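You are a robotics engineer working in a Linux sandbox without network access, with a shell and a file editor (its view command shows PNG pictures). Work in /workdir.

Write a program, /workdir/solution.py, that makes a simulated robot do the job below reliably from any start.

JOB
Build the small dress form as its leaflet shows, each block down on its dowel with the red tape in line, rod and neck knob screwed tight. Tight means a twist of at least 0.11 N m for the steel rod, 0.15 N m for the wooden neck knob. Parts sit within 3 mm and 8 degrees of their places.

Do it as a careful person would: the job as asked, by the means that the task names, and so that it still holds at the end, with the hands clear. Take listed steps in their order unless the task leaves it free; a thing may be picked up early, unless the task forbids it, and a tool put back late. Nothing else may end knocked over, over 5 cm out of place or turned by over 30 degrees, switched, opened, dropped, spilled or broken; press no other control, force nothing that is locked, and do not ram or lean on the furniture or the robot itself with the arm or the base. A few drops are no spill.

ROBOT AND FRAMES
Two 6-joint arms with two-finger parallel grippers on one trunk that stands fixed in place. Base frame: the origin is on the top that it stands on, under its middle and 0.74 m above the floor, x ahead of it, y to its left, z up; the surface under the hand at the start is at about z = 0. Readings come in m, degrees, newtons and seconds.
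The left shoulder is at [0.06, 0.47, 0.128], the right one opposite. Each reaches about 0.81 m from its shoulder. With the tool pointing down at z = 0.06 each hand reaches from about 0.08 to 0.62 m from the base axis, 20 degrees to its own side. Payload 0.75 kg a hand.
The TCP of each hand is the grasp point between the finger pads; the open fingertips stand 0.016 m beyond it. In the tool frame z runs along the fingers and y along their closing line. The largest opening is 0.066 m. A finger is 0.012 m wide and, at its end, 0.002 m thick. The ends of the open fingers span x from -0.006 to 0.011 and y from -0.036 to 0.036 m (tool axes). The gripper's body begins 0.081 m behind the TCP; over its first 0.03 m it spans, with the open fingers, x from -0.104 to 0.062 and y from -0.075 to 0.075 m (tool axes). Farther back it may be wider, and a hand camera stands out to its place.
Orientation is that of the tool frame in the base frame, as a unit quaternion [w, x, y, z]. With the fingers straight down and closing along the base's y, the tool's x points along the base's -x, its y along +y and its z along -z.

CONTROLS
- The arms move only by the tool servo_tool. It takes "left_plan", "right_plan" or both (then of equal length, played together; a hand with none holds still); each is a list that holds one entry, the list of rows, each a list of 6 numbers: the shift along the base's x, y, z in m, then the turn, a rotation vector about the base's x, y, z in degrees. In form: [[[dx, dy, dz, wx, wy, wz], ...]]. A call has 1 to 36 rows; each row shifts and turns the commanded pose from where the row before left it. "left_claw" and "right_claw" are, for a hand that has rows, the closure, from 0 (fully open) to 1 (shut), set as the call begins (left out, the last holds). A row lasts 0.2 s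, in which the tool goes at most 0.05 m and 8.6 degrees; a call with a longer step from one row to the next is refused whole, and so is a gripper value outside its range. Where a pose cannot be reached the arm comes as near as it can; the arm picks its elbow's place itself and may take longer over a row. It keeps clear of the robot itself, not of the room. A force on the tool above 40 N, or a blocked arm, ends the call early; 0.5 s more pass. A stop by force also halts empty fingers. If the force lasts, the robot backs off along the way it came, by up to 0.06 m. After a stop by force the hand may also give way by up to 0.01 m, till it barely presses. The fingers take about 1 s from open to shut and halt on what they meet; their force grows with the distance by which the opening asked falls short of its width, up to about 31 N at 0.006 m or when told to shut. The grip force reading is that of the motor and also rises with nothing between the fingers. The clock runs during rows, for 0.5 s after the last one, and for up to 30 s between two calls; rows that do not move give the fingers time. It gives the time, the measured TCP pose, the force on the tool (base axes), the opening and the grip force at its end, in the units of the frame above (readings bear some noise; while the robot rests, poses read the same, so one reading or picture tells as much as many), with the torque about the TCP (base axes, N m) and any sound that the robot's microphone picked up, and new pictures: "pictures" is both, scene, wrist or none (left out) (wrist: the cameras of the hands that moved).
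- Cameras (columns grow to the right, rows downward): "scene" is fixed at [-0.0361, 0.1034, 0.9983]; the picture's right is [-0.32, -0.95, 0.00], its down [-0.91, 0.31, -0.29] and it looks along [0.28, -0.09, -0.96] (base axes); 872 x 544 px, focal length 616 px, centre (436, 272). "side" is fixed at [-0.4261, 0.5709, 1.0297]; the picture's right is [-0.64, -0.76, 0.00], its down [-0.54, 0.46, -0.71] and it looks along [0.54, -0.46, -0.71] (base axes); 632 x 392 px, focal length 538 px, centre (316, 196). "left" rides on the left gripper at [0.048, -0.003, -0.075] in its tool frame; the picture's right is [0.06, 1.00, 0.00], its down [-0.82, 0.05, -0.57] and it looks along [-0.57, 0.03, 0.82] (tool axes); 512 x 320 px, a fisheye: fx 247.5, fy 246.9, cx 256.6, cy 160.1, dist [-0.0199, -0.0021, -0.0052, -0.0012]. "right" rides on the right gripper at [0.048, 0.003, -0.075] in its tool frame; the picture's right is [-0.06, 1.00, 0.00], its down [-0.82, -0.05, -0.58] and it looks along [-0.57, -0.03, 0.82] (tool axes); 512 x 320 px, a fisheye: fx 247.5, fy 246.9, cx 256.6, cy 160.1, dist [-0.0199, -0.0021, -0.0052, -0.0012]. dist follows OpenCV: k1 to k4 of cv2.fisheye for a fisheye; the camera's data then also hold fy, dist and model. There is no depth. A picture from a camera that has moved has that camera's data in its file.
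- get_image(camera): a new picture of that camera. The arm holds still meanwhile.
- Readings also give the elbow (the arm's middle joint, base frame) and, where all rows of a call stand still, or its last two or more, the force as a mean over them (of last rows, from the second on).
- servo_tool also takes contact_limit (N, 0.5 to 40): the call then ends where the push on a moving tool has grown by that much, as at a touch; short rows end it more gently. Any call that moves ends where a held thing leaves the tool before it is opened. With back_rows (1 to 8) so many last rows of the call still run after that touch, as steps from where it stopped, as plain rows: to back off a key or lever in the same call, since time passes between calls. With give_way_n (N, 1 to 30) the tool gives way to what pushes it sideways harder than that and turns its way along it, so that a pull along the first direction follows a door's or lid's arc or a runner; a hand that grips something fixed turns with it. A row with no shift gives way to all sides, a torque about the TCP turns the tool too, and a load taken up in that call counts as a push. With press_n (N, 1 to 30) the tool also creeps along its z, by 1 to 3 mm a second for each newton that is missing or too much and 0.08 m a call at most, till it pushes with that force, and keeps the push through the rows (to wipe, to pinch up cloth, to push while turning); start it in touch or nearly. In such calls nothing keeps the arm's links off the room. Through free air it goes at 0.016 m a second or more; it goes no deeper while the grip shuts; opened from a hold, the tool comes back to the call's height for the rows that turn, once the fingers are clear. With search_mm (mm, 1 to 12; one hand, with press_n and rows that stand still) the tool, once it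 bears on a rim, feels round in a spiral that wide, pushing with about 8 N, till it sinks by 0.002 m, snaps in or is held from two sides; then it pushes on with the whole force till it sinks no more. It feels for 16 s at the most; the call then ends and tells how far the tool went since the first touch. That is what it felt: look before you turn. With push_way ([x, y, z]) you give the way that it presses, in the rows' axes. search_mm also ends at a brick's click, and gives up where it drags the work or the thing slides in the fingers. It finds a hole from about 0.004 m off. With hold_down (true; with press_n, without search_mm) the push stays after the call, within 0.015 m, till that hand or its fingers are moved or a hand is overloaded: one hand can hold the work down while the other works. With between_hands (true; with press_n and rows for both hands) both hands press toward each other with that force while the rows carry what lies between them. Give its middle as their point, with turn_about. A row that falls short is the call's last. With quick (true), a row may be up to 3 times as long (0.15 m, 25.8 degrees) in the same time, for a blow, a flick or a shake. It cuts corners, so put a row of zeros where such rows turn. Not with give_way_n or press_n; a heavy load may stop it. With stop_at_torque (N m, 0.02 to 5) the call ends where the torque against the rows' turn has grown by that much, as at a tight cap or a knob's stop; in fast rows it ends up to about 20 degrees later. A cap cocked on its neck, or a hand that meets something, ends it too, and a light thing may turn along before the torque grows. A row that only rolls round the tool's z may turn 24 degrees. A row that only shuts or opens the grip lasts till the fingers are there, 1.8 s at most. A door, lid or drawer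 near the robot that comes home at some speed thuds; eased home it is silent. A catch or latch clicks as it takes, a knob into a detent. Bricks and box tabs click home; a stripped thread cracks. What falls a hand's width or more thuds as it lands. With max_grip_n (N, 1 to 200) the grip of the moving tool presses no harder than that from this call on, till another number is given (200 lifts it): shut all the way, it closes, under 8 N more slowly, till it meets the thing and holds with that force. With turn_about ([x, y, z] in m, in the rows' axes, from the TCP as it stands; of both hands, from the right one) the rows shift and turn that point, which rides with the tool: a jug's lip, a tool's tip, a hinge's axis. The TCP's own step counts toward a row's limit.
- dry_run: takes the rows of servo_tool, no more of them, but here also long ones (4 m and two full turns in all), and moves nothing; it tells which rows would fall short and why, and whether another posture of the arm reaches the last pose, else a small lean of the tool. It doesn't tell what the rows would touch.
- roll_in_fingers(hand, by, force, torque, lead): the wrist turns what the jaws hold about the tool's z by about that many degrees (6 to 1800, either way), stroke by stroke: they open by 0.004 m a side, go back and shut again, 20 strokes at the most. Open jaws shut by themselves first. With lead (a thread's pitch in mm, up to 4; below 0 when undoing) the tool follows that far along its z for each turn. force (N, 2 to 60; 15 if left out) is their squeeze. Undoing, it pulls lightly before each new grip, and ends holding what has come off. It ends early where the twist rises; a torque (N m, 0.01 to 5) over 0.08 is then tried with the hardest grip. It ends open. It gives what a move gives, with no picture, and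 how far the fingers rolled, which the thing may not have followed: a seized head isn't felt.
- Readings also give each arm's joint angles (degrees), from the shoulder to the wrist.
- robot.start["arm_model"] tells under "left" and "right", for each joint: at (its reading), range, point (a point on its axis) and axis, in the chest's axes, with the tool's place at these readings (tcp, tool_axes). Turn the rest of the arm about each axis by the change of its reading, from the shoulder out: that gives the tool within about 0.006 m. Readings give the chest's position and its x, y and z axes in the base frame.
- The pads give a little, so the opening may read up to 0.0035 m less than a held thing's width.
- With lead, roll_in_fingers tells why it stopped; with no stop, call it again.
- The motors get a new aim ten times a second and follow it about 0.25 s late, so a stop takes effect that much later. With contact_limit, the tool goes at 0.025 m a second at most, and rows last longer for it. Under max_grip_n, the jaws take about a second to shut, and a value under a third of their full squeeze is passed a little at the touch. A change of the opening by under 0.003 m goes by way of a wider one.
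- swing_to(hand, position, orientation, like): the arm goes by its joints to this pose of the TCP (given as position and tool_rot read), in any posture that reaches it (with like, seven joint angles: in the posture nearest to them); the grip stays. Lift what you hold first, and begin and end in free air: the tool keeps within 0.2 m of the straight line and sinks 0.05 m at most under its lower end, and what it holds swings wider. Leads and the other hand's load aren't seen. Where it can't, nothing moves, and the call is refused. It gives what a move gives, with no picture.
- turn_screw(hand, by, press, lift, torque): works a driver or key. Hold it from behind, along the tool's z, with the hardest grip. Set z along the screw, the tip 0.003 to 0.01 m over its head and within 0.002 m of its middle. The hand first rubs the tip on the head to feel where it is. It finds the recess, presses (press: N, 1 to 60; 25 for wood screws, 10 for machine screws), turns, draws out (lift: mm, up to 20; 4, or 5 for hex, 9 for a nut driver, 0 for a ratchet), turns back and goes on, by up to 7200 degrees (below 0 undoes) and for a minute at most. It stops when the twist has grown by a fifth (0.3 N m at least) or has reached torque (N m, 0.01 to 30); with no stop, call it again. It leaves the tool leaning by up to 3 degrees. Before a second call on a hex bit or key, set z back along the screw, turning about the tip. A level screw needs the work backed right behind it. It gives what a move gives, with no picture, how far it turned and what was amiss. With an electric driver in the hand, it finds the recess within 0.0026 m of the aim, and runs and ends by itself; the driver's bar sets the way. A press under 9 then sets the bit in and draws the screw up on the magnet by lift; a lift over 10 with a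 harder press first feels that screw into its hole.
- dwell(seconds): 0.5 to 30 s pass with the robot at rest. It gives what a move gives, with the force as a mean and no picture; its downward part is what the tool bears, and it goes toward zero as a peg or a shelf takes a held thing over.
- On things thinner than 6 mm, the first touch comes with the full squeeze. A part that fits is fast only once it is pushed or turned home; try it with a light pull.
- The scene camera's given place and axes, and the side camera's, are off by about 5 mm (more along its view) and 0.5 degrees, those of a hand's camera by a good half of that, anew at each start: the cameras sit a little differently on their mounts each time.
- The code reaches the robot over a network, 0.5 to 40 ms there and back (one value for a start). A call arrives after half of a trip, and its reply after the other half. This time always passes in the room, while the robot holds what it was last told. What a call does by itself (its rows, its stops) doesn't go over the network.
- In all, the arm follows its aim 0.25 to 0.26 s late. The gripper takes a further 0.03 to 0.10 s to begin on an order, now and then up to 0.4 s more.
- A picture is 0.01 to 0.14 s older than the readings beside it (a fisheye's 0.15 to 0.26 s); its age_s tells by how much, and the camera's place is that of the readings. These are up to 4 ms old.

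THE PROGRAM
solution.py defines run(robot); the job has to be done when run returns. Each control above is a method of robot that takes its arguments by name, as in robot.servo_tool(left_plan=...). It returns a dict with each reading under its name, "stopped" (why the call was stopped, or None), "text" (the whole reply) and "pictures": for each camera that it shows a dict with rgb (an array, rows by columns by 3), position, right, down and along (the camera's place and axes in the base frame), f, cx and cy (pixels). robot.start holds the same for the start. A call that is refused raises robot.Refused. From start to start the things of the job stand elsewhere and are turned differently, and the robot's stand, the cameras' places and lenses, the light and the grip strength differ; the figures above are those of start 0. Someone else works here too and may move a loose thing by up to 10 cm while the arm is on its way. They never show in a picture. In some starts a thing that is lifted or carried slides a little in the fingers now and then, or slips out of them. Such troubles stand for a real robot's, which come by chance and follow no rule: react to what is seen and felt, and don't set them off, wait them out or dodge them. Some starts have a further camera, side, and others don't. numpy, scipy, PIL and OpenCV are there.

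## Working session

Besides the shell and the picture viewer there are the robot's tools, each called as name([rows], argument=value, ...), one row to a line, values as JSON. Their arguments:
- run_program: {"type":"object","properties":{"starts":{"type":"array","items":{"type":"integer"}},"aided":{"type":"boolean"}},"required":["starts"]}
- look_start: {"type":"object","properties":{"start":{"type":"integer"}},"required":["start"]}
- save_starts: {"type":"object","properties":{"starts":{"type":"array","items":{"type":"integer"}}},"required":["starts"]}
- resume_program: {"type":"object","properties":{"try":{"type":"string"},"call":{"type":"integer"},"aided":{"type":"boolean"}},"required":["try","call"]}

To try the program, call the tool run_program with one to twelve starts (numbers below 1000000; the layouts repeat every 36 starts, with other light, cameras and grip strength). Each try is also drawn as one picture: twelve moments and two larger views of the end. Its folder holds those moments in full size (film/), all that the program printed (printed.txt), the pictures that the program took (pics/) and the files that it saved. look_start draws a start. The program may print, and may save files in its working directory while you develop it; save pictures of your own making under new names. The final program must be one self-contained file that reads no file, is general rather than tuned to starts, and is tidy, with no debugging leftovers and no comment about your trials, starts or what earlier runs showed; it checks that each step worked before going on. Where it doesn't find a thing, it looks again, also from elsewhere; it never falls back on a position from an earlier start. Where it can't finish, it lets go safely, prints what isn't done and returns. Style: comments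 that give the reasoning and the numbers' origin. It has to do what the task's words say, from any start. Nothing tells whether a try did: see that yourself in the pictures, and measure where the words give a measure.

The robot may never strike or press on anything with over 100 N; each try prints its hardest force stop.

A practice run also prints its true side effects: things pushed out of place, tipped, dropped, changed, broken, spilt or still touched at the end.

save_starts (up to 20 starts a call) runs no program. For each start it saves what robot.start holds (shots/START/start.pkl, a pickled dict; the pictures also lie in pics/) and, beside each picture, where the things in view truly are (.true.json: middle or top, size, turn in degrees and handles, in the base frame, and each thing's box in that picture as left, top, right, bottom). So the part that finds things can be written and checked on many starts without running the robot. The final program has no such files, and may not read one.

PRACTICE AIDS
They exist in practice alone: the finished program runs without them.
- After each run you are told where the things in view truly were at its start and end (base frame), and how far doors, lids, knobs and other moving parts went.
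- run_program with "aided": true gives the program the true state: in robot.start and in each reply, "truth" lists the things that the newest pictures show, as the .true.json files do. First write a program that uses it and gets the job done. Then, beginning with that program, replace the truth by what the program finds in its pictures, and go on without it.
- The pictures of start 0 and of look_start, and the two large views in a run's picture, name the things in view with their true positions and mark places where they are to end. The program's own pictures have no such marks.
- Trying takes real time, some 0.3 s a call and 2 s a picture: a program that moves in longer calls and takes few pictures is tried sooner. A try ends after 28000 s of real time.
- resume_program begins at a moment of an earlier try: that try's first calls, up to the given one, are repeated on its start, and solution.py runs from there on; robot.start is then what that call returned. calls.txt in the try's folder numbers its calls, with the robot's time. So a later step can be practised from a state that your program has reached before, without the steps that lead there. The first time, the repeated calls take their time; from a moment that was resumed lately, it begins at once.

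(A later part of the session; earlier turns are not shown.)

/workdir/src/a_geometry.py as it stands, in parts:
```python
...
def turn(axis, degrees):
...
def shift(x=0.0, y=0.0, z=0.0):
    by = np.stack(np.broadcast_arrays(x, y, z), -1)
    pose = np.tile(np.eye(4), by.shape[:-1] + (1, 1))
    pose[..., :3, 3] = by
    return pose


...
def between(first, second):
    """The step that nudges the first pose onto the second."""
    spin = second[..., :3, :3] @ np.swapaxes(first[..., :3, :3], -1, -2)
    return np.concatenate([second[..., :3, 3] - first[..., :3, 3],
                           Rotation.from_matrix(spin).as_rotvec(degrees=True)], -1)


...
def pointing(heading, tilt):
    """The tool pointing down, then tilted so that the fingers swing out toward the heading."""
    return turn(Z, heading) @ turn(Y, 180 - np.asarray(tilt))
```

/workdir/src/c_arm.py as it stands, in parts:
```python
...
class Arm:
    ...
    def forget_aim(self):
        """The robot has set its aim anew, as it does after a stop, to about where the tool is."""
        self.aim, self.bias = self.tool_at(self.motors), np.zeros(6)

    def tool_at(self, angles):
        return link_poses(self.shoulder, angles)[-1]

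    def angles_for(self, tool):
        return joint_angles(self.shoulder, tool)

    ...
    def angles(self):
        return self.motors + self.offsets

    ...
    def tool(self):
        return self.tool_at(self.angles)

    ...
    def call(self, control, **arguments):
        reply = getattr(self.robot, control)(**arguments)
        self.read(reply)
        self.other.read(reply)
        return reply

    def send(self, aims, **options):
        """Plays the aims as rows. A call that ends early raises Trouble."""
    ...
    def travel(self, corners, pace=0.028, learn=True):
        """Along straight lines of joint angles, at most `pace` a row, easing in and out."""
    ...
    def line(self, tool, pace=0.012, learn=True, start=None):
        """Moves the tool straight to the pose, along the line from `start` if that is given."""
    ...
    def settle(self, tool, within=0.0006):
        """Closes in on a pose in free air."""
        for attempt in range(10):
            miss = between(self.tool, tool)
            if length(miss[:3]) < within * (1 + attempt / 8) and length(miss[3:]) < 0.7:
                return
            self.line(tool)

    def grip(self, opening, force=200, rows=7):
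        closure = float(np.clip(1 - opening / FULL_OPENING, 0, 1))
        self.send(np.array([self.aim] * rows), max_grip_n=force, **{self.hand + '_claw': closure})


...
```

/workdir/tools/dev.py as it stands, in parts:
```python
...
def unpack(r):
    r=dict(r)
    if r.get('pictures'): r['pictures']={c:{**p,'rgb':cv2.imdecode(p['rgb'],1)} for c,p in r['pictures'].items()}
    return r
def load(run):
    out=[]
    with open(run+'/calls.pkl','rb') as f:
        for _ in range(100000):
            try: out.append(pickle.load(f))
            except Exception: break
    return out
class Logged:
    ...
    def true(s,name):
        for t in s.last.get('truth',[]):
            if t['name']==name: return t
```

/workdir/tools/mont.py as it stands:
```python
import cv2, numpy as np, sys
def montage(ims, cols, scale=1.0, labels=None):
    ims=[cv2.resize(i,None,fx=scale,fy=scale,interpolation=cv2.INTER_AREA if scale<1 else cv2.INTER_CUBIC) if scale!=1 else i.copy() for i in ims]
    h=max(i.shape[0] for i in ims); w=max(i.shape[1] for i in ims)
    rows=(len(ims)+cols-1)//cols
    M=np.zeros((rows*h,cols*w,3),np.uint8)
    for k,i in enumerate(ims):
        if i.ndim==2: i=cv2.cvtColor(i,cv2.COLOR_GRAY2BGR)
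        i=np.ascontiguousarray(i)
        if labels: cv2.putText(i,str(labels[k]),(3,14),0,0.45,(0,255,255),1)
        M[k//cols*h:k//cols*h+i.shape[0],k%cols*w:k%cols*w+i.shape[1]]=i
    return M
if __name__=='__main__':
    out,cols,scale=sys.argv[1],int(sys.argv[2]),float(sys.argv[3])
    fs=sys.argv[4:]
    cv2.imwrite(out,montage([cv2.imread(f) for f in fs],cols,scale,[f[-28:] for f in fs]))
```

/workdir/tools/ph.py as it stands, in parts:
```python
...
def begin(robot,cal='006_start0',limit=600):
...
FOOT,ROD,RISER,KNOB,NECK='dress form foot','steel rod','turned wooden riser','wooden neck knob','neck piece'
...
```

```bash
cd /workdir; tail -4 runs/010_start0/calls.txt; cat > solution.py <<'EOF'
import sys; sys.path.insert(0,'/workdir/tools')
from ph import *
def run(robot):
    rb,L,R,say=begin(robot,limit=600)
    say('start',R,None,ROD,FOOT)
    R.grip(.03); say('open',R,None,ROD,FOOT)
    T=shift(.215,-.0885,.26)@pointing(70,0); R.line(T); R.settle(T); say('centred',R,T,ROD,FOOT)
    rb.get_image(camera='right')
    for i in range(8):
        r=R.call('roll_in_fingers',hand='right',by=360,lead=1.25,torque=.2); say('rolled',R,T,ROD,FOOT); print(r['t'],r['right_moment'],R.angles)
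        if r['stopped']: break
    rb.get_image(camera='left'); rb.get_image(camera='right')
EOF
```

```text
63 99.2 s get_image
64 99.9 s servo_tool
65 100.6 s servo_tool
66 101.3 s servo_tool
```

resume_program(try="010_start0", call=64, aided=true)

```text
start 0: the program ran to its end; ended at 138 s after 10 calls; force stops 0; side effects: none; picture: runs/011_start0/film.png
truly, at the start (base frame, m): dress form foot middle [0.28, -0.038, 0.017], turned 119.0 degrees; turned wooden riser middle [0.219, -0.362, 0.016], turned 57.0 degrees; hip block middle [0.376, 0.145, 0.035], turned -84.0 degrees; high hip block middle [0.13, 0.154, 0.02], turned 83.0 degrees; waist block middle [0.23, 0.251, 0.034], turned 48.0 degrees; bust block middle [0.347, 0.303, 0.039], turned -58.0 degrees; shoulder block middle [0.289, 0.143, 0.031], turned -87.0 degrees; neck piece middle [0.157, -0.251, 0.009], turned 31.0 degrees; steel rod middle [0.361, -0.317, 0.149], turned 87.0 degrees; wooden neck knob middle [0.283, -0.364, 0.015], turned -55.0 degrees; dress form leaflet middle [0.525, -0.045, 0.133], turned -90.0 degrees; block board middle [0.29, 0.205, 0.006], turned -90.0 degrees; stem board middle [0.294, -0.264, 0.012], turned -93.0 degrees; green t-shirt middle [0.533, 0.304, 0.029], its own corners (two of the hem, then the upper outer ends) [[0.553, 0.352, 0.002], [0.547, 0.286, 0.001], [0.553, 0.218, 0.001], [0.495, 0.369, 0.001]], the middle of its top edge [0.518, 0.249, 0.022], 20% lying open; folded brown shorts middle [0.482, 0.281, 0.627], turned -91.0 degrees; folded teal shorts middle [0.485, 0.278, 0.643], turned -89.0 degrees
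truly, at the end (base frame, m): dress form foot middle [0.215, -0.092, 0.017], turned 79.0 degrees; turned wooden riser middle [0.219, -0.362, 0.016], turned 57.0 degrees; hip block middle [0.376, 0.145, 0.035], turned -84.0 degrees; high hip block middle [0.13, 0.154, 0.02], turned 83.0 degrees; waist block middle [0.23, 0.251, 0.034], turned 48.0 degrees; bust block middle [0.347, 0.303, 0.039], turned -58.0 degrees; shoulder block middle [0.289, 0.143, 0.031], turned -87.0 degrees; neck piece middle [0.157, -0.251, 0.009], turned 31.0 degrees; steel rod middle [0.215, -0.092, 0.165], turned 80.0 degrees; wooden neck knob middle [0.283, -0.364, 0.015], turned -55.0 degrees; stem board middle [0.293, -0.265, 0.012], turned -93.0 degrees; block board middle [0.29, 0.205, 0.006], turned -90.0 degrees; dress form leaflet middle [0.525, -0.045, 0.133], turned -90.0 degrees
```

```bash
cd /workdir; cat runs/011_start0/out.txt
```

```text
[0] start tcp [217.5 -87.5 255.7]  w 0.0103 F [-0.4, -0.2, 0.9] ('teel rod', [0.215, -0.092, 0.166], -46.0, 0) ('orm foot', [0.215, -0.092, 0.017], 79.0, 0)
[1] open tcp [216.  -87.7 255.5]  w 0.0304 F [-0.4, -1.3, 0.4] ('teel rod', [0.215, -0.092, 0.166], -46.0, 0) ('orm foot', [0.215, -0.092, 0.017], 79.0, 0)
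[5] centred tcp [215.  -88.9 259.9] [-0.  -0.4 -0.1 -0.2  0.1  0. ] w 0.0304 F [1.7, 2.3, 1.1] ('teel rod', [0.215, -0.092, 0.166], -46.0, 0) ('orm foot', [0.215, -0.092, 0.017], 79.0, 0)
   [7] roll_in_fingers: it turns too hard, or the strokes slip, at about 0.11 N m ['fingers rolled: 183.0', 'strokes: 4', 'stopped: it turns too hard, or the strokes slip, at about 0.11 N m']
[7] rolled tcp [215.3 -89.6 257.1] [  0.3  -1.1  -2.9   0.1  -0.1 -15.4] w 0.0175 F [1.1, 0.5, -0.3] ('teel rod', [0.215, -0.092, 0.165], 80.0, 0) ('orm foot', [0.215, -0.092, 0.017], 79.0, 0)
137.7 [0.03, 0.0, -0.01] [67.8 10.6 70.7 -0.1 98.5 13.3]
```

```bash
cd /workdir; cat > tools/last.py <<'EOF'
"""last.py run [k] [scale] [crop y0 y1 x0 x1]: montage of the last k pictures"""
import sys; sys.path.insert(0,'/workdir/tools')
from dev import *; from mont import montage
import glob
run=glob.glob('/workdir/runs/'+sys.argv[1]+'*')[0];k=int(sys.argv[2]);s=float(sys.argv[3]);crop=list(map(int,sys.argv[4:8])) or [0,999,0,999]
ims=[];lab=[]
for n,(name,kw,r) in enumerate(load(run)):
    if name!='start':
        for c,p in unpack(r).get('pictures',{}).items():
            im=p['rgb'][...,::-1]
            if c in('left','right'): im=im[::-1,::-1]
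            ims.append(im[crop[0]:crop[1],crop[2]:crop[3]]);lab.append(f'{n} {c}')
cv2.imwrite('/workdir/v/a.png',montage(ims[-k:],min(k,max(1,int(1400/(s*ims[-1].shape[1])))),s,lab[-k:]))
EOF
python3 tools/last.py 011 2 2.4 40 260 120 400
```

```text
(no output)
```

View /workdir/v/a.png

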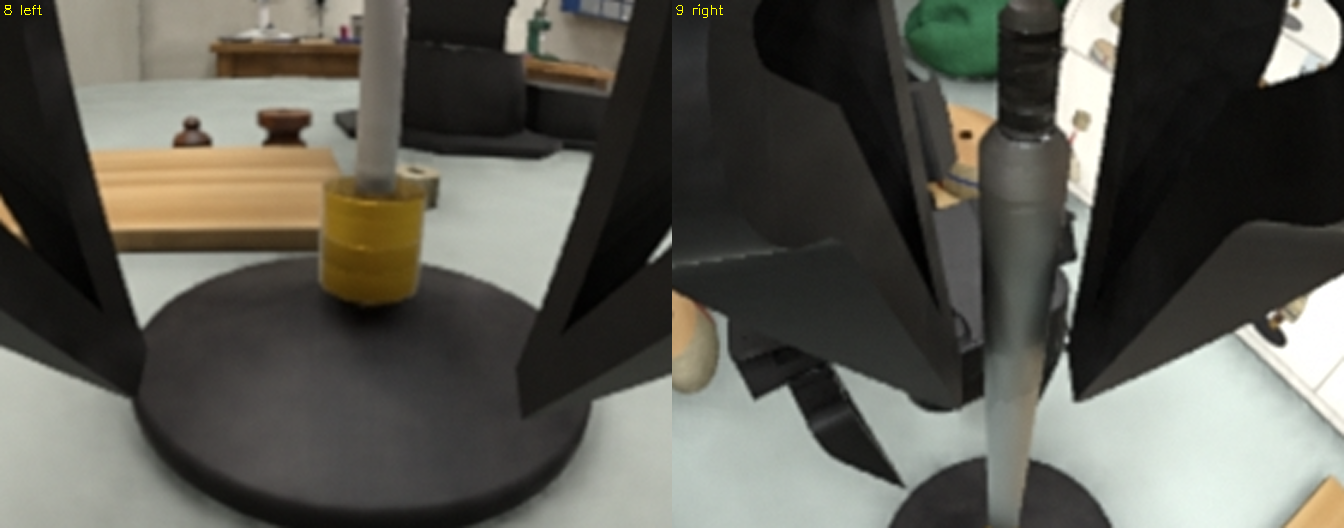

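```bash
cd /workdir; tail -1 runs/011_start0/calls.txt; cat > solution.py <<'EOF'
import sys; sys.path.insert(0,'/workdir/tools')
from ph import *
def run(robot):
    rb,L,R,say=begin(robot,limit=600)
    T=R.tool
    for i in range(2):
        r=R.call('roll_in_fingers',hand='right',by=360,lead=1.25,torque=.3,force=60); say('rolled',R,T,ROD,FOOT); print(r['t'],r['right_moment'],R.angles)
    R.forget_aim(); R.grip(.04)
    # left hand on the socket
    T=shift(.215,-.092,.040)@pointing(-75,55)@shift(-.003,0,-.004)
    L.line(T@shift(z=-.04)); L.settle(T); say('at socket',L,T); rb.get_image(camera='left')
    L.grip(0); say('grip',L,T,ROD,FOOT); print(rb.last['left_moment'])
    for i in range(8):
        T=shift(.215,-.092)@turn(Z,-5)@shift(-.215,.092)@T
        L.line(T,learn=False); say('turn',L,T,ROD,FOOT); print(rb.last['left_moment'])
    L.grip(.06)
    T=shift(.215,-.092,.055)@pointing(-90,62)@shift(-.003,0,-.06); L.line(T); rb.get_image(camera='left')
    T=shift(.215,-.092+.08,.028)@pointing(-90,55); L.line(T); rb.get_image(camera='left')
EOF
```

```text
74 137.7 s get_image
```

resume_program(try="011_start0", call=72, aided=true)

```text
start 0: the program crashed; ended at 199 s after 4 calls; force stops 0; side effects: none; picture: runs/012_start0/film.png
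truly, at the start (base frame, m): dress form foot middle [0.28, -0.038, 0.017], turned 119.0 degrees; turned wooden riser middle [0.219, -0.362, 0.016], turned 57.0 degrees; hip block middle [0.376, 0.145, 0.035], turned -84.0 degrees; high hip block middle [0.13, 0.154, 0.02], turned 83.0 degrees; waist block middle [0.23, 0.251, 0.034], turned 48.0 degrees; bust block middle [0.347, 0.303, 0.039], turned -58.0 degrees; shoulder block middle [0.289, 0.143, 0.031], turned -87.0 degrees; neck piece middle [0.157, -0.251, 0.009], turned 31.0 degrees; steel rod middle [0.361, -0.317, 0.149], turned 87.0 degrees; wooden neck knob middle [0.283, -0.364, 0.015], turned -55.0 degrees; dress form leaflet middle [0.525, -0.045, 0.133], turned -90.0 degrees; block board middle [0.29, 0.205, 0.006], turned -90.0 degrees; stem board middle [0.294, -0.264, 0.012], turned -93.0 degrees; green t-shirt middle [0.533, 0.304, 0.029], its own corners (two of the hem, then the upper outer ends) [[0.553, 0.352, 0.002], [0.547, 0.286, 0.001], [0.553, 0.218, 0.001], [0.495, 0.369, 0.001]], the middle of its top edge [0.518, 0.249, 0.022], 20% lying open; folded brown shorts middle [0.482, 0.281, 0.627], turned -91.0 degrees; folded teal shorts middle [0.485, 0.278, 0.643], turned -89.0 degrees
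truly, at the end (base frame, m): dress form foot middle [0.215, -0.092, 0.017], turned 79.0 degrees; turned wooden riser middle [0.219, -0.362, 0.016], turned 57.0 degrees; hip block middle [0.376, 0.145, 0.035], turned -84.0 degrees; high hip block middle [0.13, 0.154, 0.02], turned 83.0 degrees; waist block middle [0.23, 0.251, 0.034], turned 48.0 degrees; bust block middle [0.347, 0.303, 0.039], turned -58.0 degrees; shoulder block middle [0.289, 0.143, 0.031], turned -87.0 degrees; neck piece middle [0.157, -0.251, 0.009], turned 31.0 degrees; steel rod middle [0.215, -0.092, 0.163], turned 86.0 degrees; wooden neck knob middle [0.283, -0.364, 0.015], turned -55.0 degrees; stem board middle [0.293, -0.265, 0.012], turned -93.0 degrees; block board middle [0.29, 0.205, 0.006], turned -90.0 degrees; dress form leaflet middle [0.525, -0.045, 0.133], turned -90.0 degrees
Traceback (most recent call last):
  File "solution.py", line 11, in run
    L.line(T@shift(z=-.04)); L.settle(T); say('at socket',L,T); rb.get_image(camera='left')
    ~~~~~~^^^^^^^^^^^^^^^^^
  File "<string>", line 156, in line
ph.Trouble: the left arm cannot reach along that line
```

```bash
cd /workdir; cat runs/012_start0/out.txt; python3 tools/last.py 012 2 2.4 40 260 120 400
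```

```text
   [1] roll_in_fingers: None ['fingers rolled: 360.0', 'strokes: 4']
[1] rolled tcp [216.2 -88.7 253.1] [ 0.9  0.9 -3.8 -0.1  0.1  2. ] w 0.0172 F [0.5, 3.1, 1.6] ('teel rod', [0.215, -0.092, 0.164], 83.0, 0) ('orm foot', [0.215, -0.092, 0.017], 79.0, 0)
167.9 [0.03, 0.02, 0.03] [67.8 10.9 71.1 -0.1 98.  11.2]
   [2] roll_in_fingers: None ['fingers rolled: 360.0', 'strokes: 4']
[2] rolled tcp [216.8 -88.7 247.1] [ 1.6  0.9 -9.8  0.3 -0.6  3.2] w 0.0172 F [0.8, 1.5, -0.1] ('teel rod', [0.215, -0.092, 0.163], 86.0, 0) ('orm foot', [0.215, -0.092, 0.017], 79.0, 0)
196.8 [-0.02, -0.05, 0.08] [67.9 10.3 73.1 -0.5 96.  10.1]Traceback (most recent call last):
  File "/workdir/tools/last.py", line 13, in <module>
    cv2.imwrite('/workdir/v/a.png',montage(ims[-k:],min(k,max(1,int(1400/(s*ims[-1].shape[1])))),s,lab[-k:]))
                                                                            ~~~^^^^
IndexError: list index out of range
```

View /workdir/v/a.png

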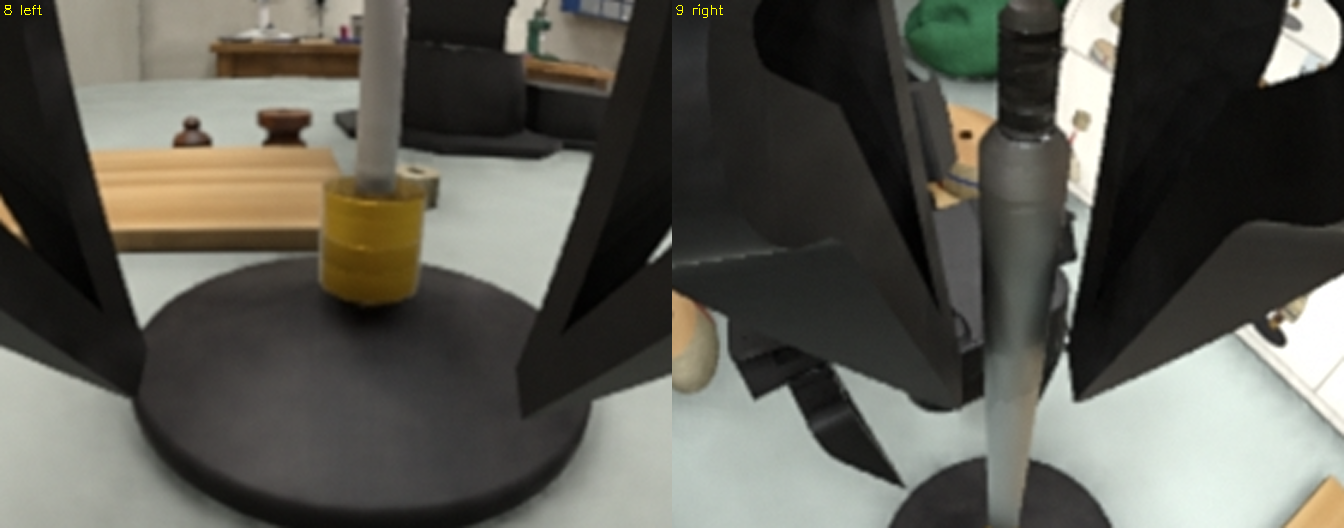

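```bash
cd /workdir; cat > solution.py <<'EOF'
import sys; sys.path.insert(0,'/workdir/tools')
from ph import *
def run(robot):
    rb,L,R,say=begin(robot,limit=900)
    T=shift(.215,-.0885,.26)@pointing(70,0)
    for i in range(9):
        R.forget_aim(); R.line(T); R.settle(T); t0=time.time()
        r=R.call('roll_in_fingers',hand='right',by=330,lead=1.25,torque=.3,force=60); say('rolled',R,T,ROD,FOOT); print(r['t'],r['right_moment'],time.time()-t0)
    R.forget_aim(); R.grip(.04); rb.get_image(camera='left')
    R.line(T); R.settle(T); R.grip(0); print(rb.last['right_moment'],rb.last['right_grip_force'])
    for i in range(6):
        T=shift(.215,-.0885)@turn(Z,-6)@shift(-.215,.0885)@T; R.line(T,learn=False); say('turn',R,T,ROD,FOOT); print(rb.last['right_moment'])
    R.grip(.04)
    # left hand on the socket
    T=shift(.215,-.092,.036)@pointing(-110,45)@shift(-.003,0,-.004)
    L.travel([L.angles_for(T@shift(z=-.04))]); L.line(T); L.settle(T); say('at socket',L,T); rb.get_image(camera='left')
    L.grip(0); say('grip',L,T,ROD,FOOT); print(rb.last['left_moment'])
    for i in range(8):
        T=shift(.215,-.092)@turn(Z,-4)@shift(-.215,.092)@T
        L.line(T,learn=False); say('turn',L,T,ROD,FOOT); print(rb.last['left_moment'])
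    L.grip(.06)
EOF
```

```text
(no output)
```

resume_program(try="012_start0", call=75, aided=true)

```text
start 0: the program crashed; ended at 531 s after 92 calls; force stops 0; side effects: df rod is still touched; picture: runs/013_start0/film.png
truly, at the start (base frame, m): dress form foot middle [0.28, -0.038, 0.017], turned 119.0 degrees; turned wooden riser middle [0.219, -0.362, 0.016], turned 57.0 degrees; hip block middle [0.376, 0.145, 0.035], turned -84.0 degrees; high hip block middle [0.13, 0.154, 0.02], turned 83.0 degrees; waist block middle [0.23, 0.251, 0.034], turned 48.0 degrees; bust block middle [0.347, 0.303, 0.039], turned -58.0 degrees; shoulder block middle [0.289, 0.143, 0.031], turned -87.0 degrees; neck piece middle [0.157, -0.251, 0.009], turned 31.0 degrees; steel rod middle [0.361, -0.317, 0.149], turned 87.0 degrees; wooden neck knob middle [0.283, -0.364, 0.015], turned -55.0 degrees; dress form leaflet middle [0.525, -0.045, 0.133], turned -90.0 degrees; block board middle [0.29, 0.205, 0.006], turned -90.0 degrees; stem board middle [0.294, -0.264, 0.012], turned -93.0 degrees; green t-shirt middle [0.533, 0.304, 0.029], its own corners (two of the hem, then the upper outer ends) [[0.553, 0.352, 0.002], [0.547, 0.286, 0.001], [0.553, 0.218, 0.001], [0.495, 0.369, 0.001]], the middle of its top edge [0.518, 0.249, 0.022], 20% lying open; folded brown shorts middle [0.482, 0.281, 0.627], turned -91.0 degrees; folded teal shorts middle [0.485, 0.278, 0.643], turned -89.0 degrees
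truly, at the end (base frame, m): dress form foot middle [0.219, -0.085, 0.019], turned 48.0 degrees; turned wooden riser middle [0.219, -0.362, 0.016], turned 57.0 degrees; hip block middle [0.376, 0.145, 0.035], turned -84.0 degrees; high hip block middle [0.13, 0.154, 0.02], turned 83.0 degrees; waist block middle [0.23, 0.251, 0.034], turned 48.0 degrees; bust block middle [0.347, 0.303, 0.039], turned -58.0 degrees; shoulder block middle [0.289, 0.143, 0.031], turned -87.0 degrees; neck piece middle [0.157, -0.251, 0.009], turned 31.0 degrees; steel rod middle [0.221, -0.08, 0.161], turned 44.0 degrees; wooden neck knob middle [0.283, -0.364, 0.015], turned -55.0 degrees; stem board middle [0.293, -0.265, 0.012], turned -93.0 degrees; block board middle [0.29, 0.205, 0.006], turned -90.0 degrees; dress form leaflet middle [0.525, -0.045, 0.133], turned -90.0 degrees
Traceback (most recent call last):
  File "solution.py", line 12, in run
    T=shift(.215,-.0885)@turn(Z,-6)@shift(-.215,.0885)@T; R.line(T,learn=False); say('turn',R,T,ROD,FOOT); print(rb.last['right_moment'])
                                                          ~~~~~~^^^^^^^^^^^^^^^
  File "<string>", line 157, in line
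  File "<string>", line 147, in travel
  File "<string>", line 130, in follow
  File "<string>", line 122, in send
ph.Trouble: the right arm stopped: stopped in row 1 (right hand): the held thing left the tool; the commanded pose is now the measured one
```

```bash
cd /workdir; cat runs/013_start0/out.txt | sed 's/teel rod/r/;s/orm foot/f/;s/\[0.215, -0.092, 0.017\]//' | cut -c1-220; python3 tools/last.py 013 2 2.4 40 260 120 400
```

```text
   [5] roll_in_fingers: None ['fingers rolled: 330.0', 'strokes: 3']
[5] rolled tcp [215.1 -91.8 256. ] [   0.1   -3.3   -4.    -0.2   -0.5 -149. ] w 0.016 F [-0.6, -1.9, -0.7] ('r', [0.216, -0.092, 0.162], 118.0, 0) ('f', [0.216, -0.092, 0.017], 79.0, 0)
220.2 [0.04, -0.02, 0.06] 24.94295597076416
   [17] roll_in_fingers: None ['fingers rolled: 330.0', 'strokes: 3']
[17] rolled tcp [215.8 -87.  261.4] [   0.8    1.5    1.4   -0.8   -0.2 -148.9] w 0.0172 F [-0.3, 0.9, 1.6] ('r', [0.216, -0.092, 0.161], 150.0, 0) ('f', [0.216, -0.092, 0.017], 79.0, 0)
251.9 [-0.03, 0.03, 0.04] 20.622833728790283
   [26] roll_in_fingers: None ['fingers rolled: 330.0', 'strokes: 3']
[26] rolled tcp [213.8 -91.6 256.6] [  -1.2   -3.1   -3.4   -0.5   -0.1 -149.1] w 0.0172 F [-0.7, -0.8, -0.6] ('r', [0.216, -0.093, 0.16], -177.0, 0) ('f', [0.216, -0.093, 0.017], 78.0, 0)
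281.3 [0.02, -0.06, 0.01] 21.930059909820557
   [38] roll_in_fingers: None ['fingers rolled: 330.0', 'strokes: 3']
[38] rolled tcp [216.5 -89.6 258.3] [   1.5   -1.1   -1.7   -0.5   -0.4 -148.8] w 0.0171 F [0.9, 3.2, 1.1] ('r', [0.216, -0.092, 0.159], 80.0, 0) ('f', [0.216, -0.092, 0.017], 78.0, 0)
313.6 [0.01, -0.01, 0.04] 20.38047766685486
   [50] roll_in_fingers: it turns too hard, or the strokes slip, at about 0.20 N m ['fingers rolled: 233.0', 'strokes: 6', 'stopped: it turns too hard, or the strokes slip, at about 0.20 N m']
[50] rolled tcp [216.4 -86.2 258.6] [ 1.4  2.3 -1.4 -1.4  0.1 97.2] w 0.0362 F [0.5, -1.0, 0.0] ('r', [0.213, -0.09, 0.159], 71.0, 0) ('f', [0.213, -0.09, 0.017], 72.0, 0)
373.0 [-0.01, 0.02, -0.05] 42.52812671661377
   [61] roll_in_fingers: it turns too hard, or the strokes slip, at about 0.22 N m ['fingers rolled: 253.0', 'strokes: 4', 'stopped: it turns too hard, or the strokes slip, at about 0.22 N m']
[61] rolled tcp [214.5 -86.3 259.2] [ -0.5   2.2  -0.8  -0.2  -0.1 -98.9] w 0.0163 F [0.0, 0.9, 1.5] ('r', [0.213, -0.09, 0.159], 71.0, 0) ('f', [0.213, -0.09, 0.017], 72.0, 0)
411.1 [-0.05, -0.01, -0.04] 29.58969807624817
   [68] roll_in_fingers: it turns too hard, or the strokes slip, at about 0.22 N m ['fingers rolled: 182.0', 'strokes: 4', 'stopped: it turns too hard, or the strokes slip, at about 0.22 N m']
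[68] rolled tcp [213.2 -84.9 255.9] [ -1.8   3.6  -4.1   0.2  -0.8 -14.7] w 0.0162 F [0.2, 1.3, 1.7] ('r', [0.212, -0.089, 0.159], 69.0, 0) ('f', [0.212, -0.089, 0.017], 71.0, 0)
444.0 [0.01, -0.01, -0.04] 24.993032932281494
   [76] roll_in_fingers: it turns too hard, or the strokes slip, at about 0.18 N m ['fingers rolled: 289.0', 'strokes: 8', 'stopped: it turns too hard, or the strokes slip, at about 0.18 N m']
[76] rolled tcp [219.9 -82.4 255.4] [ 4.9  6.1 -4.6 -0.3  0.  32.6] w 0.0163 F [0.8, 1.5, 0.3] ('r', [0.219, -0.086, 0.159], 44.0, 0) ('f', [0.219, -0.086, 0.017], 48.0, 0)
501.4 [-0.04, -0.05, -0.04] 54.145214796066284
   [81] roll_in_fingers: the grip shut on nothing ['fingers rolled: 8.0', 'strokes: 1', 'stopped: the grip shut on nothing']
[81] rolled tcp [213.8 -90.3 260.1] [ -1.2  -1.8   0.1  -0.4   0.5 -15.7] w 0.0049 F [-1.5, -0.7, 2.2] ('r', [0.219, -0.086, 0.159], 44.0, 0) ('f', [0.219, -0.086, 0.017], 48.0, 0)
520.3 [0.06, -0.04, -0.05] 14.97654914855957
[0.0, 0.0, -0.01] 30.9
[90] turn tcp [215.  -89.7 259.5] [ 0.  -1.2 -0.5 -0.4  0.1  0.2] w 0.0 F [-0.8, -2.3, 2.8] ('r', [0.221, -0.08, 0.161], 44.0, 2) ('f', [0.219, -0.085, 0.019], 48.0, 2)
[0.06, -0.06, 0.03]
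   [91] servo_tool: stopped in row 1 (right hand): the held thing left the tool; the commanded pose is now the measured one ['stopped in row 1 (right hand): the held thing left the tool; the commanded pose is now the mea
```

View /workdir/v/a.png

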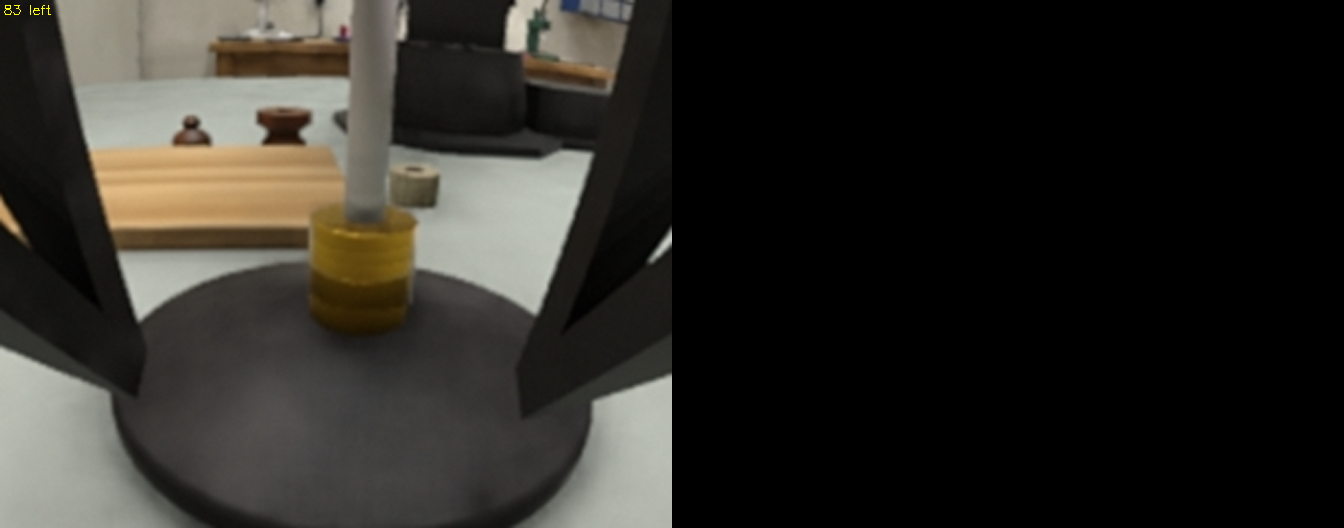

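```bash
cd /workdir
cat > solution.py <<'EOF'
import sys; sys.path.insert(0,'/workdir/tools')
from ph import *
def run(robot):
    rb,L,R,say=begin(robot,limit=900)
    T=shift(.216,-.089,.26)@pointing(70,0)
    R.grip(.03);R.line(T); R.settle(T)
    def roll(by,step=12):
        n=int(np.ceil(abs(by)/step)); R.send(R.aim@turn(Z,np.linspace(0,by,n+1)[1:])); r=rb.last
        print('roll',by,'j6',R.angles[5].round(1),'lag',between(R.tool_at(R.motors),R.aim)[3:],'M',r['right_moment'],r['right_grip_force'],R.tool[:3,3]*1e3,rb.true(ROD)['yaw'],rb.true(FOOT)['yaw'])
    roll(-40); roll(20); roll(10)
    R.grip(0,10)
    for i in range(3): roll(10)
    R.grip(0)
    for i in range(5): roll(10)
    R.grip(.05)
    f=rb.true(FOOT)['centre']
    # left hand on the socket
    T=shift(f[0],f[1],.036)@pointing(-30,50)@shift(-.003,0,-.004)
    L.line(shift(z=.04)@L.tool)
    L.travel([L.angles_for(T@shift(z=-.05))]); L.line(T); L.settle(T); say('at socket',L,T); rb.get_image(camera='left')
    L.grip(0); say('grip',L,T,ROD,FOOT); print(rb.last['left_moment'])
    for i in range(10):
        T=shift(f[0],f[1])@turn(Z,-4)@shift(-f[0],-f[1])@T
        L.line(T,learn=False); say('turn',L,T,ROD,FOOT); print(rb.last['left_moment'])
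    L.grip(.06);say('open',L,T,ROD,FOOT); print(rb.last['left_moment'])
EOF
```

```text
(no output)
```

resume_program(try="013_start0", call=114, aided=true)

```text
start 0: the program crashed; ended at 368 s after 47 calls; force stops 0; side effects: df rod is still touched; picture: runs/014_start0/film.png
truly, at the start (base frame, m): dress form foot middle [0.28, -0.038, 0.017], turned 119.0 degrees; turned wooden riser middle [0.219, -0.362, 0.016], turned 57.0 degrees; hip block middle [0.376, 0.145, 0.035], turned -84.0 degrees; high hip block middle [0.13, 0.154, 0.02], turned 83.0 degrees; waist block middle [0.23, 0.251, 0.034], turned 48.0 degrees; bust block middle [0.347, 0.303, 0.039], turned -58.0 degrees; shoulder block middle [0.289, 0.143, 0.031], turned -87.0 degrees; neck piece middle [0.157, -0.251, 0.009], turned 31.0 degrees; steel rod middle [0.361, -0.317, 0.149], turned 87.0 degrees; wooden neck knob middle [0.283, -0.364, 0.015], turned -55.0 degrees; dress form leaflet middle [0.525, -0.045, 0.133], turned -90.0 degrees; block board middle [0.29, 0.205, 0.006], turned -90.0 degrees; stem board middle [0.294, -0.264, 0.012], turned -93.0 degrees; green t-shirt middle [0.533, 0.304, 0.029], its own corners (two of the hem, then the upper outer ends) [[0.553, 0.352, 0.002], [0.547, 0.286, 0.001], [0.553, 0.218, 0.001], [0.495, 0.369, 0.001]], the middle of its top edge [0.518, 0.249, 0.022], 20% lying open; folded brown shorts middle [0.482, 0.281, 0.627], turned -91.0 degrees; folded teal shorts middle [0.485, 0.278, 0.643], turned -89.0 degrees
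truly, at the end (base frame, m): dress form foot middle [0.22, -0.088, 0.017], turned 72.0 degrees; turned wooden riser middle [0.219, -0.362, 0.016], turned 57.0 degrees; hip block middle [0.376, 0.145, 0.035], turned -84.0 degrees; high hip block middle [0.13, 0.154, 0.02], turned 83.0 degrees; waist block middle [0.23, 0.251, 0.034], turned 48.0 degrees; bust block middle [0.347, 0.303, 0.039], turned -58.0 degrees; shoulder block middle [0.289, 0.143, 0.031], turned -87.0 degrees; neck piece middle [0.157, -0.251, 0.009], turned 31.0 degrees; steel rod middle [0.22, -0.089, 0.16], turned 61.0 degrees; wooden neck knob middle [0.283, -0.364, 0.015], turned -55.0 degrees; stem board middle [0.293, -0.265, 0.012], turned -93.0 degrees; dress form leaflet middle [0.525, -0.045, 0.133], turned -90.0 degrees; block board middle [0.29, 0.205, 0.006], turned -90.0 degrees; orange t-shirt middle [0.543, -0.394, 0.029], its own corners (two of the hem, then the upper outer ends) [[0.523, -0.442, 0.002], [0.529, -0.376, 0.001], [0.523, -0.308, 0.001], [0.581, -0.459, 0.001]], the middle of its top edge [0.558, -0.339, 0.022], 20% lying open
Traceback (most recent call last):
  File "solution.py", line 24, in run
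    L.line(T,learn=False); say('turn',L,T,ROD,FOOT); print(rb.last['left_moment'])
    ~~~~~~^^^^^^^^^^^^^^^
  File "<string>", line 156, in line
ph.Trouble: the left arm cannot reach along that line
```

```bash
cd /workdir; cat runs/014_start0/out.txt | sed 's/teel rod/r/;s/orm foot/f/' | cut -c1-220
```

```text
roll -40 j6 -41.3 lag [ 2.9 -1.1  1.6] M [0.03, 0.03, 0.01] 0.0 [216.7 -91.6 262. ] 80.0 78.0
roll 20 j6 -22.6 lag [ 2.7 -1.4  0.2] M [-0.07, 0.02, 0.05] 0.1 [215.4 -90.1 262.1] 80.0 78.0
roll 10 j6 -12.9 lag [ 2.6 -1.7 -0.1] M [-0.02, 0.01, 0.02] 0.1 [215.2 -90.  262.2] 80.0 78.0
roll 10 j6 -2.8 lag [ 2.3 -1.7  0.1] M [-0.05, 0.03, 0.09] 18.3 [216.3 -89.6 262.5] 80.0 78.0
roll 10 j6 6.9 lag [ 2.2 -1.9 -0.1] M [0.05, -0.06, 0.08] 18.4 [216.4 -89.2 262.5] 80.0 78.0
roll 10 j6 16.7 lag [ 2.  -2.  -0.2] M [-0.04, -0.07, 0.1] 18.1 [216.7 -88.9 262.6] 80.0 78.0
roll 10 j6 27.0 lag [ 1.8 -1.9  0.1] M [-0.15, -0.02, 0.09] 31.5 [217.  -88.6 262.4] 80.0 78.0
roll 10 j6 36.9 lag [ 1.6 -1.9 -0. ] M [-0.13, -0.06, 0.12] 31.2 [217.4 -88.6 262.5] 80.0 78.0
roll 10 j6 46.7 lag [ 1.5 -1.9 -0.1] M [-0.14, -0.09, 0.14] 31.7 [218.2 -88.6 262.5] 80.0 78.0
roll 10 j6 56.7 lag [ 1.3 -1.8 -0. ] M [-0.16, -0.02, 0.17] 30.3 [219.  -88.7 262.5] 80.0 78.0
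roll 10 j6 66.8 lag [ 0.8 -1.6  0. ] M [-0.3, -0.06, 0.08] 30.6 [218.7 -89.6 262.3] 80.0 78.0
[36] at socket tcp [215.5 -90.8  40.1] [ 0.5  0.6 -0.8  0.1 -0.   0.1] w 0.066 F [0.4, -0.3, -0.7]
[38] grip tcp [216.4 -90.1  40.1] [ 1.4  1.4 -0.8  0.3 -0.   0.3] w 0.0249 F [1.1, 0.3, -0.1] ('r', [0.216, -0.093, 0.159], 80.0, 0) ('f', [0.216, -0.093, 0.017], 78.0, 0)
[0.14, -0.15, 0.02]
[39] turn tcp [216.4 -90.   40. ] [ 1.3  1.3 -0.9  0.1 -0.   0.6] w 0.0249 F [-0.6, -0.8, 0.8] ('r', [0.216, -0.093, 0.159], 76.0, 0) ('f', [0.216, -0.093, 0.017], 78.0, 0)
[0.2, -0.13, 0.23]
[40] turn tcp [216.4 -90.   39.9] [ 1.3  1.3 -0.9  0.2  0.1  0.6] w 0.0249 F [-0.9, 0.1, 0.5] ('r', [0.216, -0.093, 0.159], 72.0, 0) ('f', [0.216, -0.093, 0.017], 78.0, 0)
[0.2, -0.06, 0.25]
[41] turn tcp [216.4 -89.9  39.8] [ 1.3  1.3 -1.   0.   0.2  0.5] w 0.0249 F [0.1, -2.7, 0.5] ('r', [0.216, -0.093, 0.159], 68.0, 0) ('f', [0.216, -0.093, 0.017], 78.0, 0)
[0.22, -0.15, 0.23]
[42] turn tcp [216.7 -90.2  39.6] [ 1.5  1.  -1.3 -0.3  0.5  0.7] w 0.0251 F [0.9, -4.7, -0.2] ('r', [0.216, -0.093, 0.159], 67.0, 0) ('f', [0.216, -0.093, 0.017], 78.0, 0)
[0.06, -0.03, 0.37]
[43] turn tcp [217.3 -90.9  39.7] [ 2.   0.3 -1.2 -0.2  0.8  0.5] w 0.0248 F [2.3, -7.0, -0.3] ('r', [0.216, -0.093, 0.159], 67.0, 0) ('f', [0.216, -0.093, 0.017], 78.0, 0)
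[-0.69, -0.51, 0.3]
[44] turn tcp [218.2 -89.5  39.8] [ 2.8  1.6 -1.1 -0.2  0.7  0.6] w 0.0247 F [2.0, -7.4, -0.6] ('r', [0.217, -0.091, 0.159], 65.0, 0) ('f', [0.217, -0.091, 0.017], 76.0, 0)
[-0.73, -0.47, 0.27]
[45] turn tcp [219.7 -88.5  39.9] [ 4.3  2.5 -1.  -0.2  0.7  1. ] w 0.0247 F [2.7, -6.4, -0.2] ('r', [0.219, -0.09, 0.159], 63.0, 0) ('f', [0.218, -0.089, 0.017], 74.0, 0)
[-0.87, -0.54, 0.15]
[46] turn tcp [221.3 -88.1  40.1] [ 5.8  2.8 -0.8  0.   0.7  1. ] w 0.0244 F [3.3, -4.0, 1.0] ('r', [0.22, -0.089, 0.16], 61.0, 0) ('f', [0.22, -0.088, 0.017], 72.0, 0)
[-0.84, -0.51, 0.22]
```

```bash
cd /workdir
cat tools/t_cal.py; python3 -c "
import pickle,numpy as np
np.set_printoptions(suppress=True,precision=4,linewidth=200)
s=pickle.load(open('shots/0/start.pkl','rb'));print(s['arm_model']['right'])
for n in(0,20):
    c=pickle.load(open(f'runs/006_start{n}/cal.pkl','rb'));print(c[0]); j=np.array(c[3]);print(j.shape,j.std(0))
"
```

```text
import sys,time,pickle; sys.path.insert(0,'/workdir/tools')
exec(open('src/a_geometry.py').read()+open('src/b_camera.py').read())
import kin
np.set_printoptions(suppress=True,linewidth=200,precision=2)
class A:
    def __init__(s,h): s.shoulder=kin.SH[h];s.offsets=np.zeros(6)
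    def tool_at(s,q): return link_poses(s.shoulder,q)[-1]
def setup(L,idx):
    arms={h:A(h) for h in kin.SH};cams={};V=[]
    for i in idx:
        d=L[i];c=d['cam'];p=d['pictures'][c]
        if c in arms: arms[c].motors=kin.fine(d,c)*JOINT_SIGNS[c]
        if c not in cams: cams[c]=Camera(c,p,arms.get(c))
        V.append(View(cams[c],p['rgb'],None))
    return arms,cams,V
if __name__=='__main__':
  run=sys.argv[1];L=pickle.load(open(run+'/log.pkl','rb'));rng=np.random.default_rng(0);ref=None
  for PIXEL_MIDDLE,k in((0,36),(.5,36),(0,12),(0,12),(0,12),(0,8)):
    idx=list(rng.choice(36,k,False))+list(36+rng.choice(36,k,False))+[72]
    arms,cams,V=setup(L,idx);t=time.time();P=calibrate(V)
    tab=P[(abs(P[:,2]-.006)<.02)&(P[:,0]<.42)]
    print(PIXEL_MIDDLE,k,len(P),'t',round(time.time()-t,1),'scene',cams['scene'].mount_error*[1e3,1e3,1e3,1,1,1],'jit',np.std([v.jitter for v in V],0)*[1e3,1e3,1e3,1,1,1])
    ref=ref or arms
    for h,a in arms.items():
        s=1 if h=='right' else -1
        T=np.array([shift(.22,-.05*s,z)@pointing(s*az,t) for z,az,t in((.03,60,0),(.03,30,55),(.32,30,55))]);q=joint_angles(a.shoulder,T)
        e=between(T,a.tool_at(q-ref[h].offsets+a.offsets))
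        print('   ',h[0],a.offsets,cams[h].mount_error*[1e3,1e3,1e3,1,1,1],'err',length(e[:,:3])*1000,length(e[:,3:]))
    if ref is arms: pickle.dump(({h:a.offsets for h,a in arms.items()},{c:k.mount for c,k in cams.items()},P),open(run+'/cal.pkl','wb'))
{'at': [53.92, 28.73, 0.0, 46.97, -0.04, 105.71, 53.51], 'range': [[-175.0, 175.0], [-104.0, 70.0], [0.0, 0.0], [2.0, 178.0], [-175.0, 175.0], [-105.0, 126.0], [-175.0, 175.0]], 'point': [[0.06, -0.47, -0.048], [0.06, -0.47, 0.0], [0.06, -0.47, 0.0], [0.1757, -0.3112, 0.2345], [0.2898, -0.1546, 0.2839], [0.3468, -0.0763, 0.3086], [0.3454, -0.0784, 0.2039]], 'axis': [[0.0, 0.0, 1.0], [-0.8082, 0.5888, 0.0], [0.0, 0.0, 0.0], [-0.8082, 0.5888, 0.0], [0.5706, 0.7832, 0.2471], [-0.8081, 0.589, -0.0007], [-0.0138, -0.0202, -0.9997]], 'slides': [False, False, False, False, False, False, False], 'tcp': [0.3442, -0.0803, 0.1089], 'tool_axes': [[-0.9999, -0.0062, 0.0131], [-0.0064, 0.9998, -0.0201], [-0.013, -0.0202, -0.9997]]}
{'left': array([-0.0049, -0.2721,  0.5019,  0.4245,  0.0593,  2.1384]), 'right': array([-1.423 , -0.0836,  0.2671,  4.6103, -0.1711, -1.7416])}
(95, 6) [0.0002 0.0002 0.0002 0.0373 0.0363 0.0365]
{'left': array([ 0.8024, -0.5804, -0.0033, -2.7815,  0.8138,  0.3795]), 'right': array([ 1.2712,  0.0659, -0.4058, -4.3185,  1.575 ,  1.4073])}
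(73, 6) [0.0001 0.0001 0.0001 0.029  0.0264 0.0347]
```

```bash
cd /workdir; ls runs/005_start0 runs/006_start0; python3 -c "
import pickle,sys,cv2,numpy as np
sys.path.insert(0,'tools')
from mont import montage
L=pickle.load(open('runs/005_start0/log.pkl','rb'));print(len(L),[ (i,list(d['pictures'])) for i,d in enumerate(L)][:40], L[0].keys())
ims=[p['rgb'][::-1,::-1,::-1][30:290,110:400] for d in L for c,p in d['pictures'].items() if c in('left','right')]
cv2.imwrite('v/a.png',montage(ims,6,.85,list(range(len(ims)))))
"
```

```text
runs/005_start0:
calls.txt
film
film.png
log.pkl
out.txt
pics
printed.txt
solution.py

runs/006_start0:
ba.pkl
cal.pkl
calls.txt
film
film.png
log.pkl
out.txt
pics
printed.txt
solution.py
27 [(0, ['right']), (1, ['right']), (2, ['right']), (3, ['right']), (4, ['right']), (5, ['right']), (6, ['right']), (7, ['right']), (8, ['right']), (9, ['right']), (10, ['right']), (11, ['right']), (12, ['scene']), (13, ['side']), (14, ['scene']), (15, ['side']), (16, ['scene']), (17, ['left']), (18, ['left']), (19, ['left']), (20, ['left']), (21, ['left']), (22, ['left']), (23, ['left']), (24, ['left']), (25, ['left']), (26, ['left'])] dict_keys(['stopped', 'text', 't', 'left_position', 'left_tool_rot', 'left_contact_force', 'left_mean force', 'left_moment', 'left_grip_width', 'left_grip_force', 'left_joint angles', 'left_elbow', 'right_position', 'right_tool_rot', 'right_contact_force', 'right_mean force', 'right_moment', 'right_grip_width', 'right_grip_force', 'right_joint angles', 'right_elbow', "right joints allow a turn about the tool's z of", 'chest position', 'chest axes', 'truth', 'pictures', 'taken', 'tag', 'cam'])
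```

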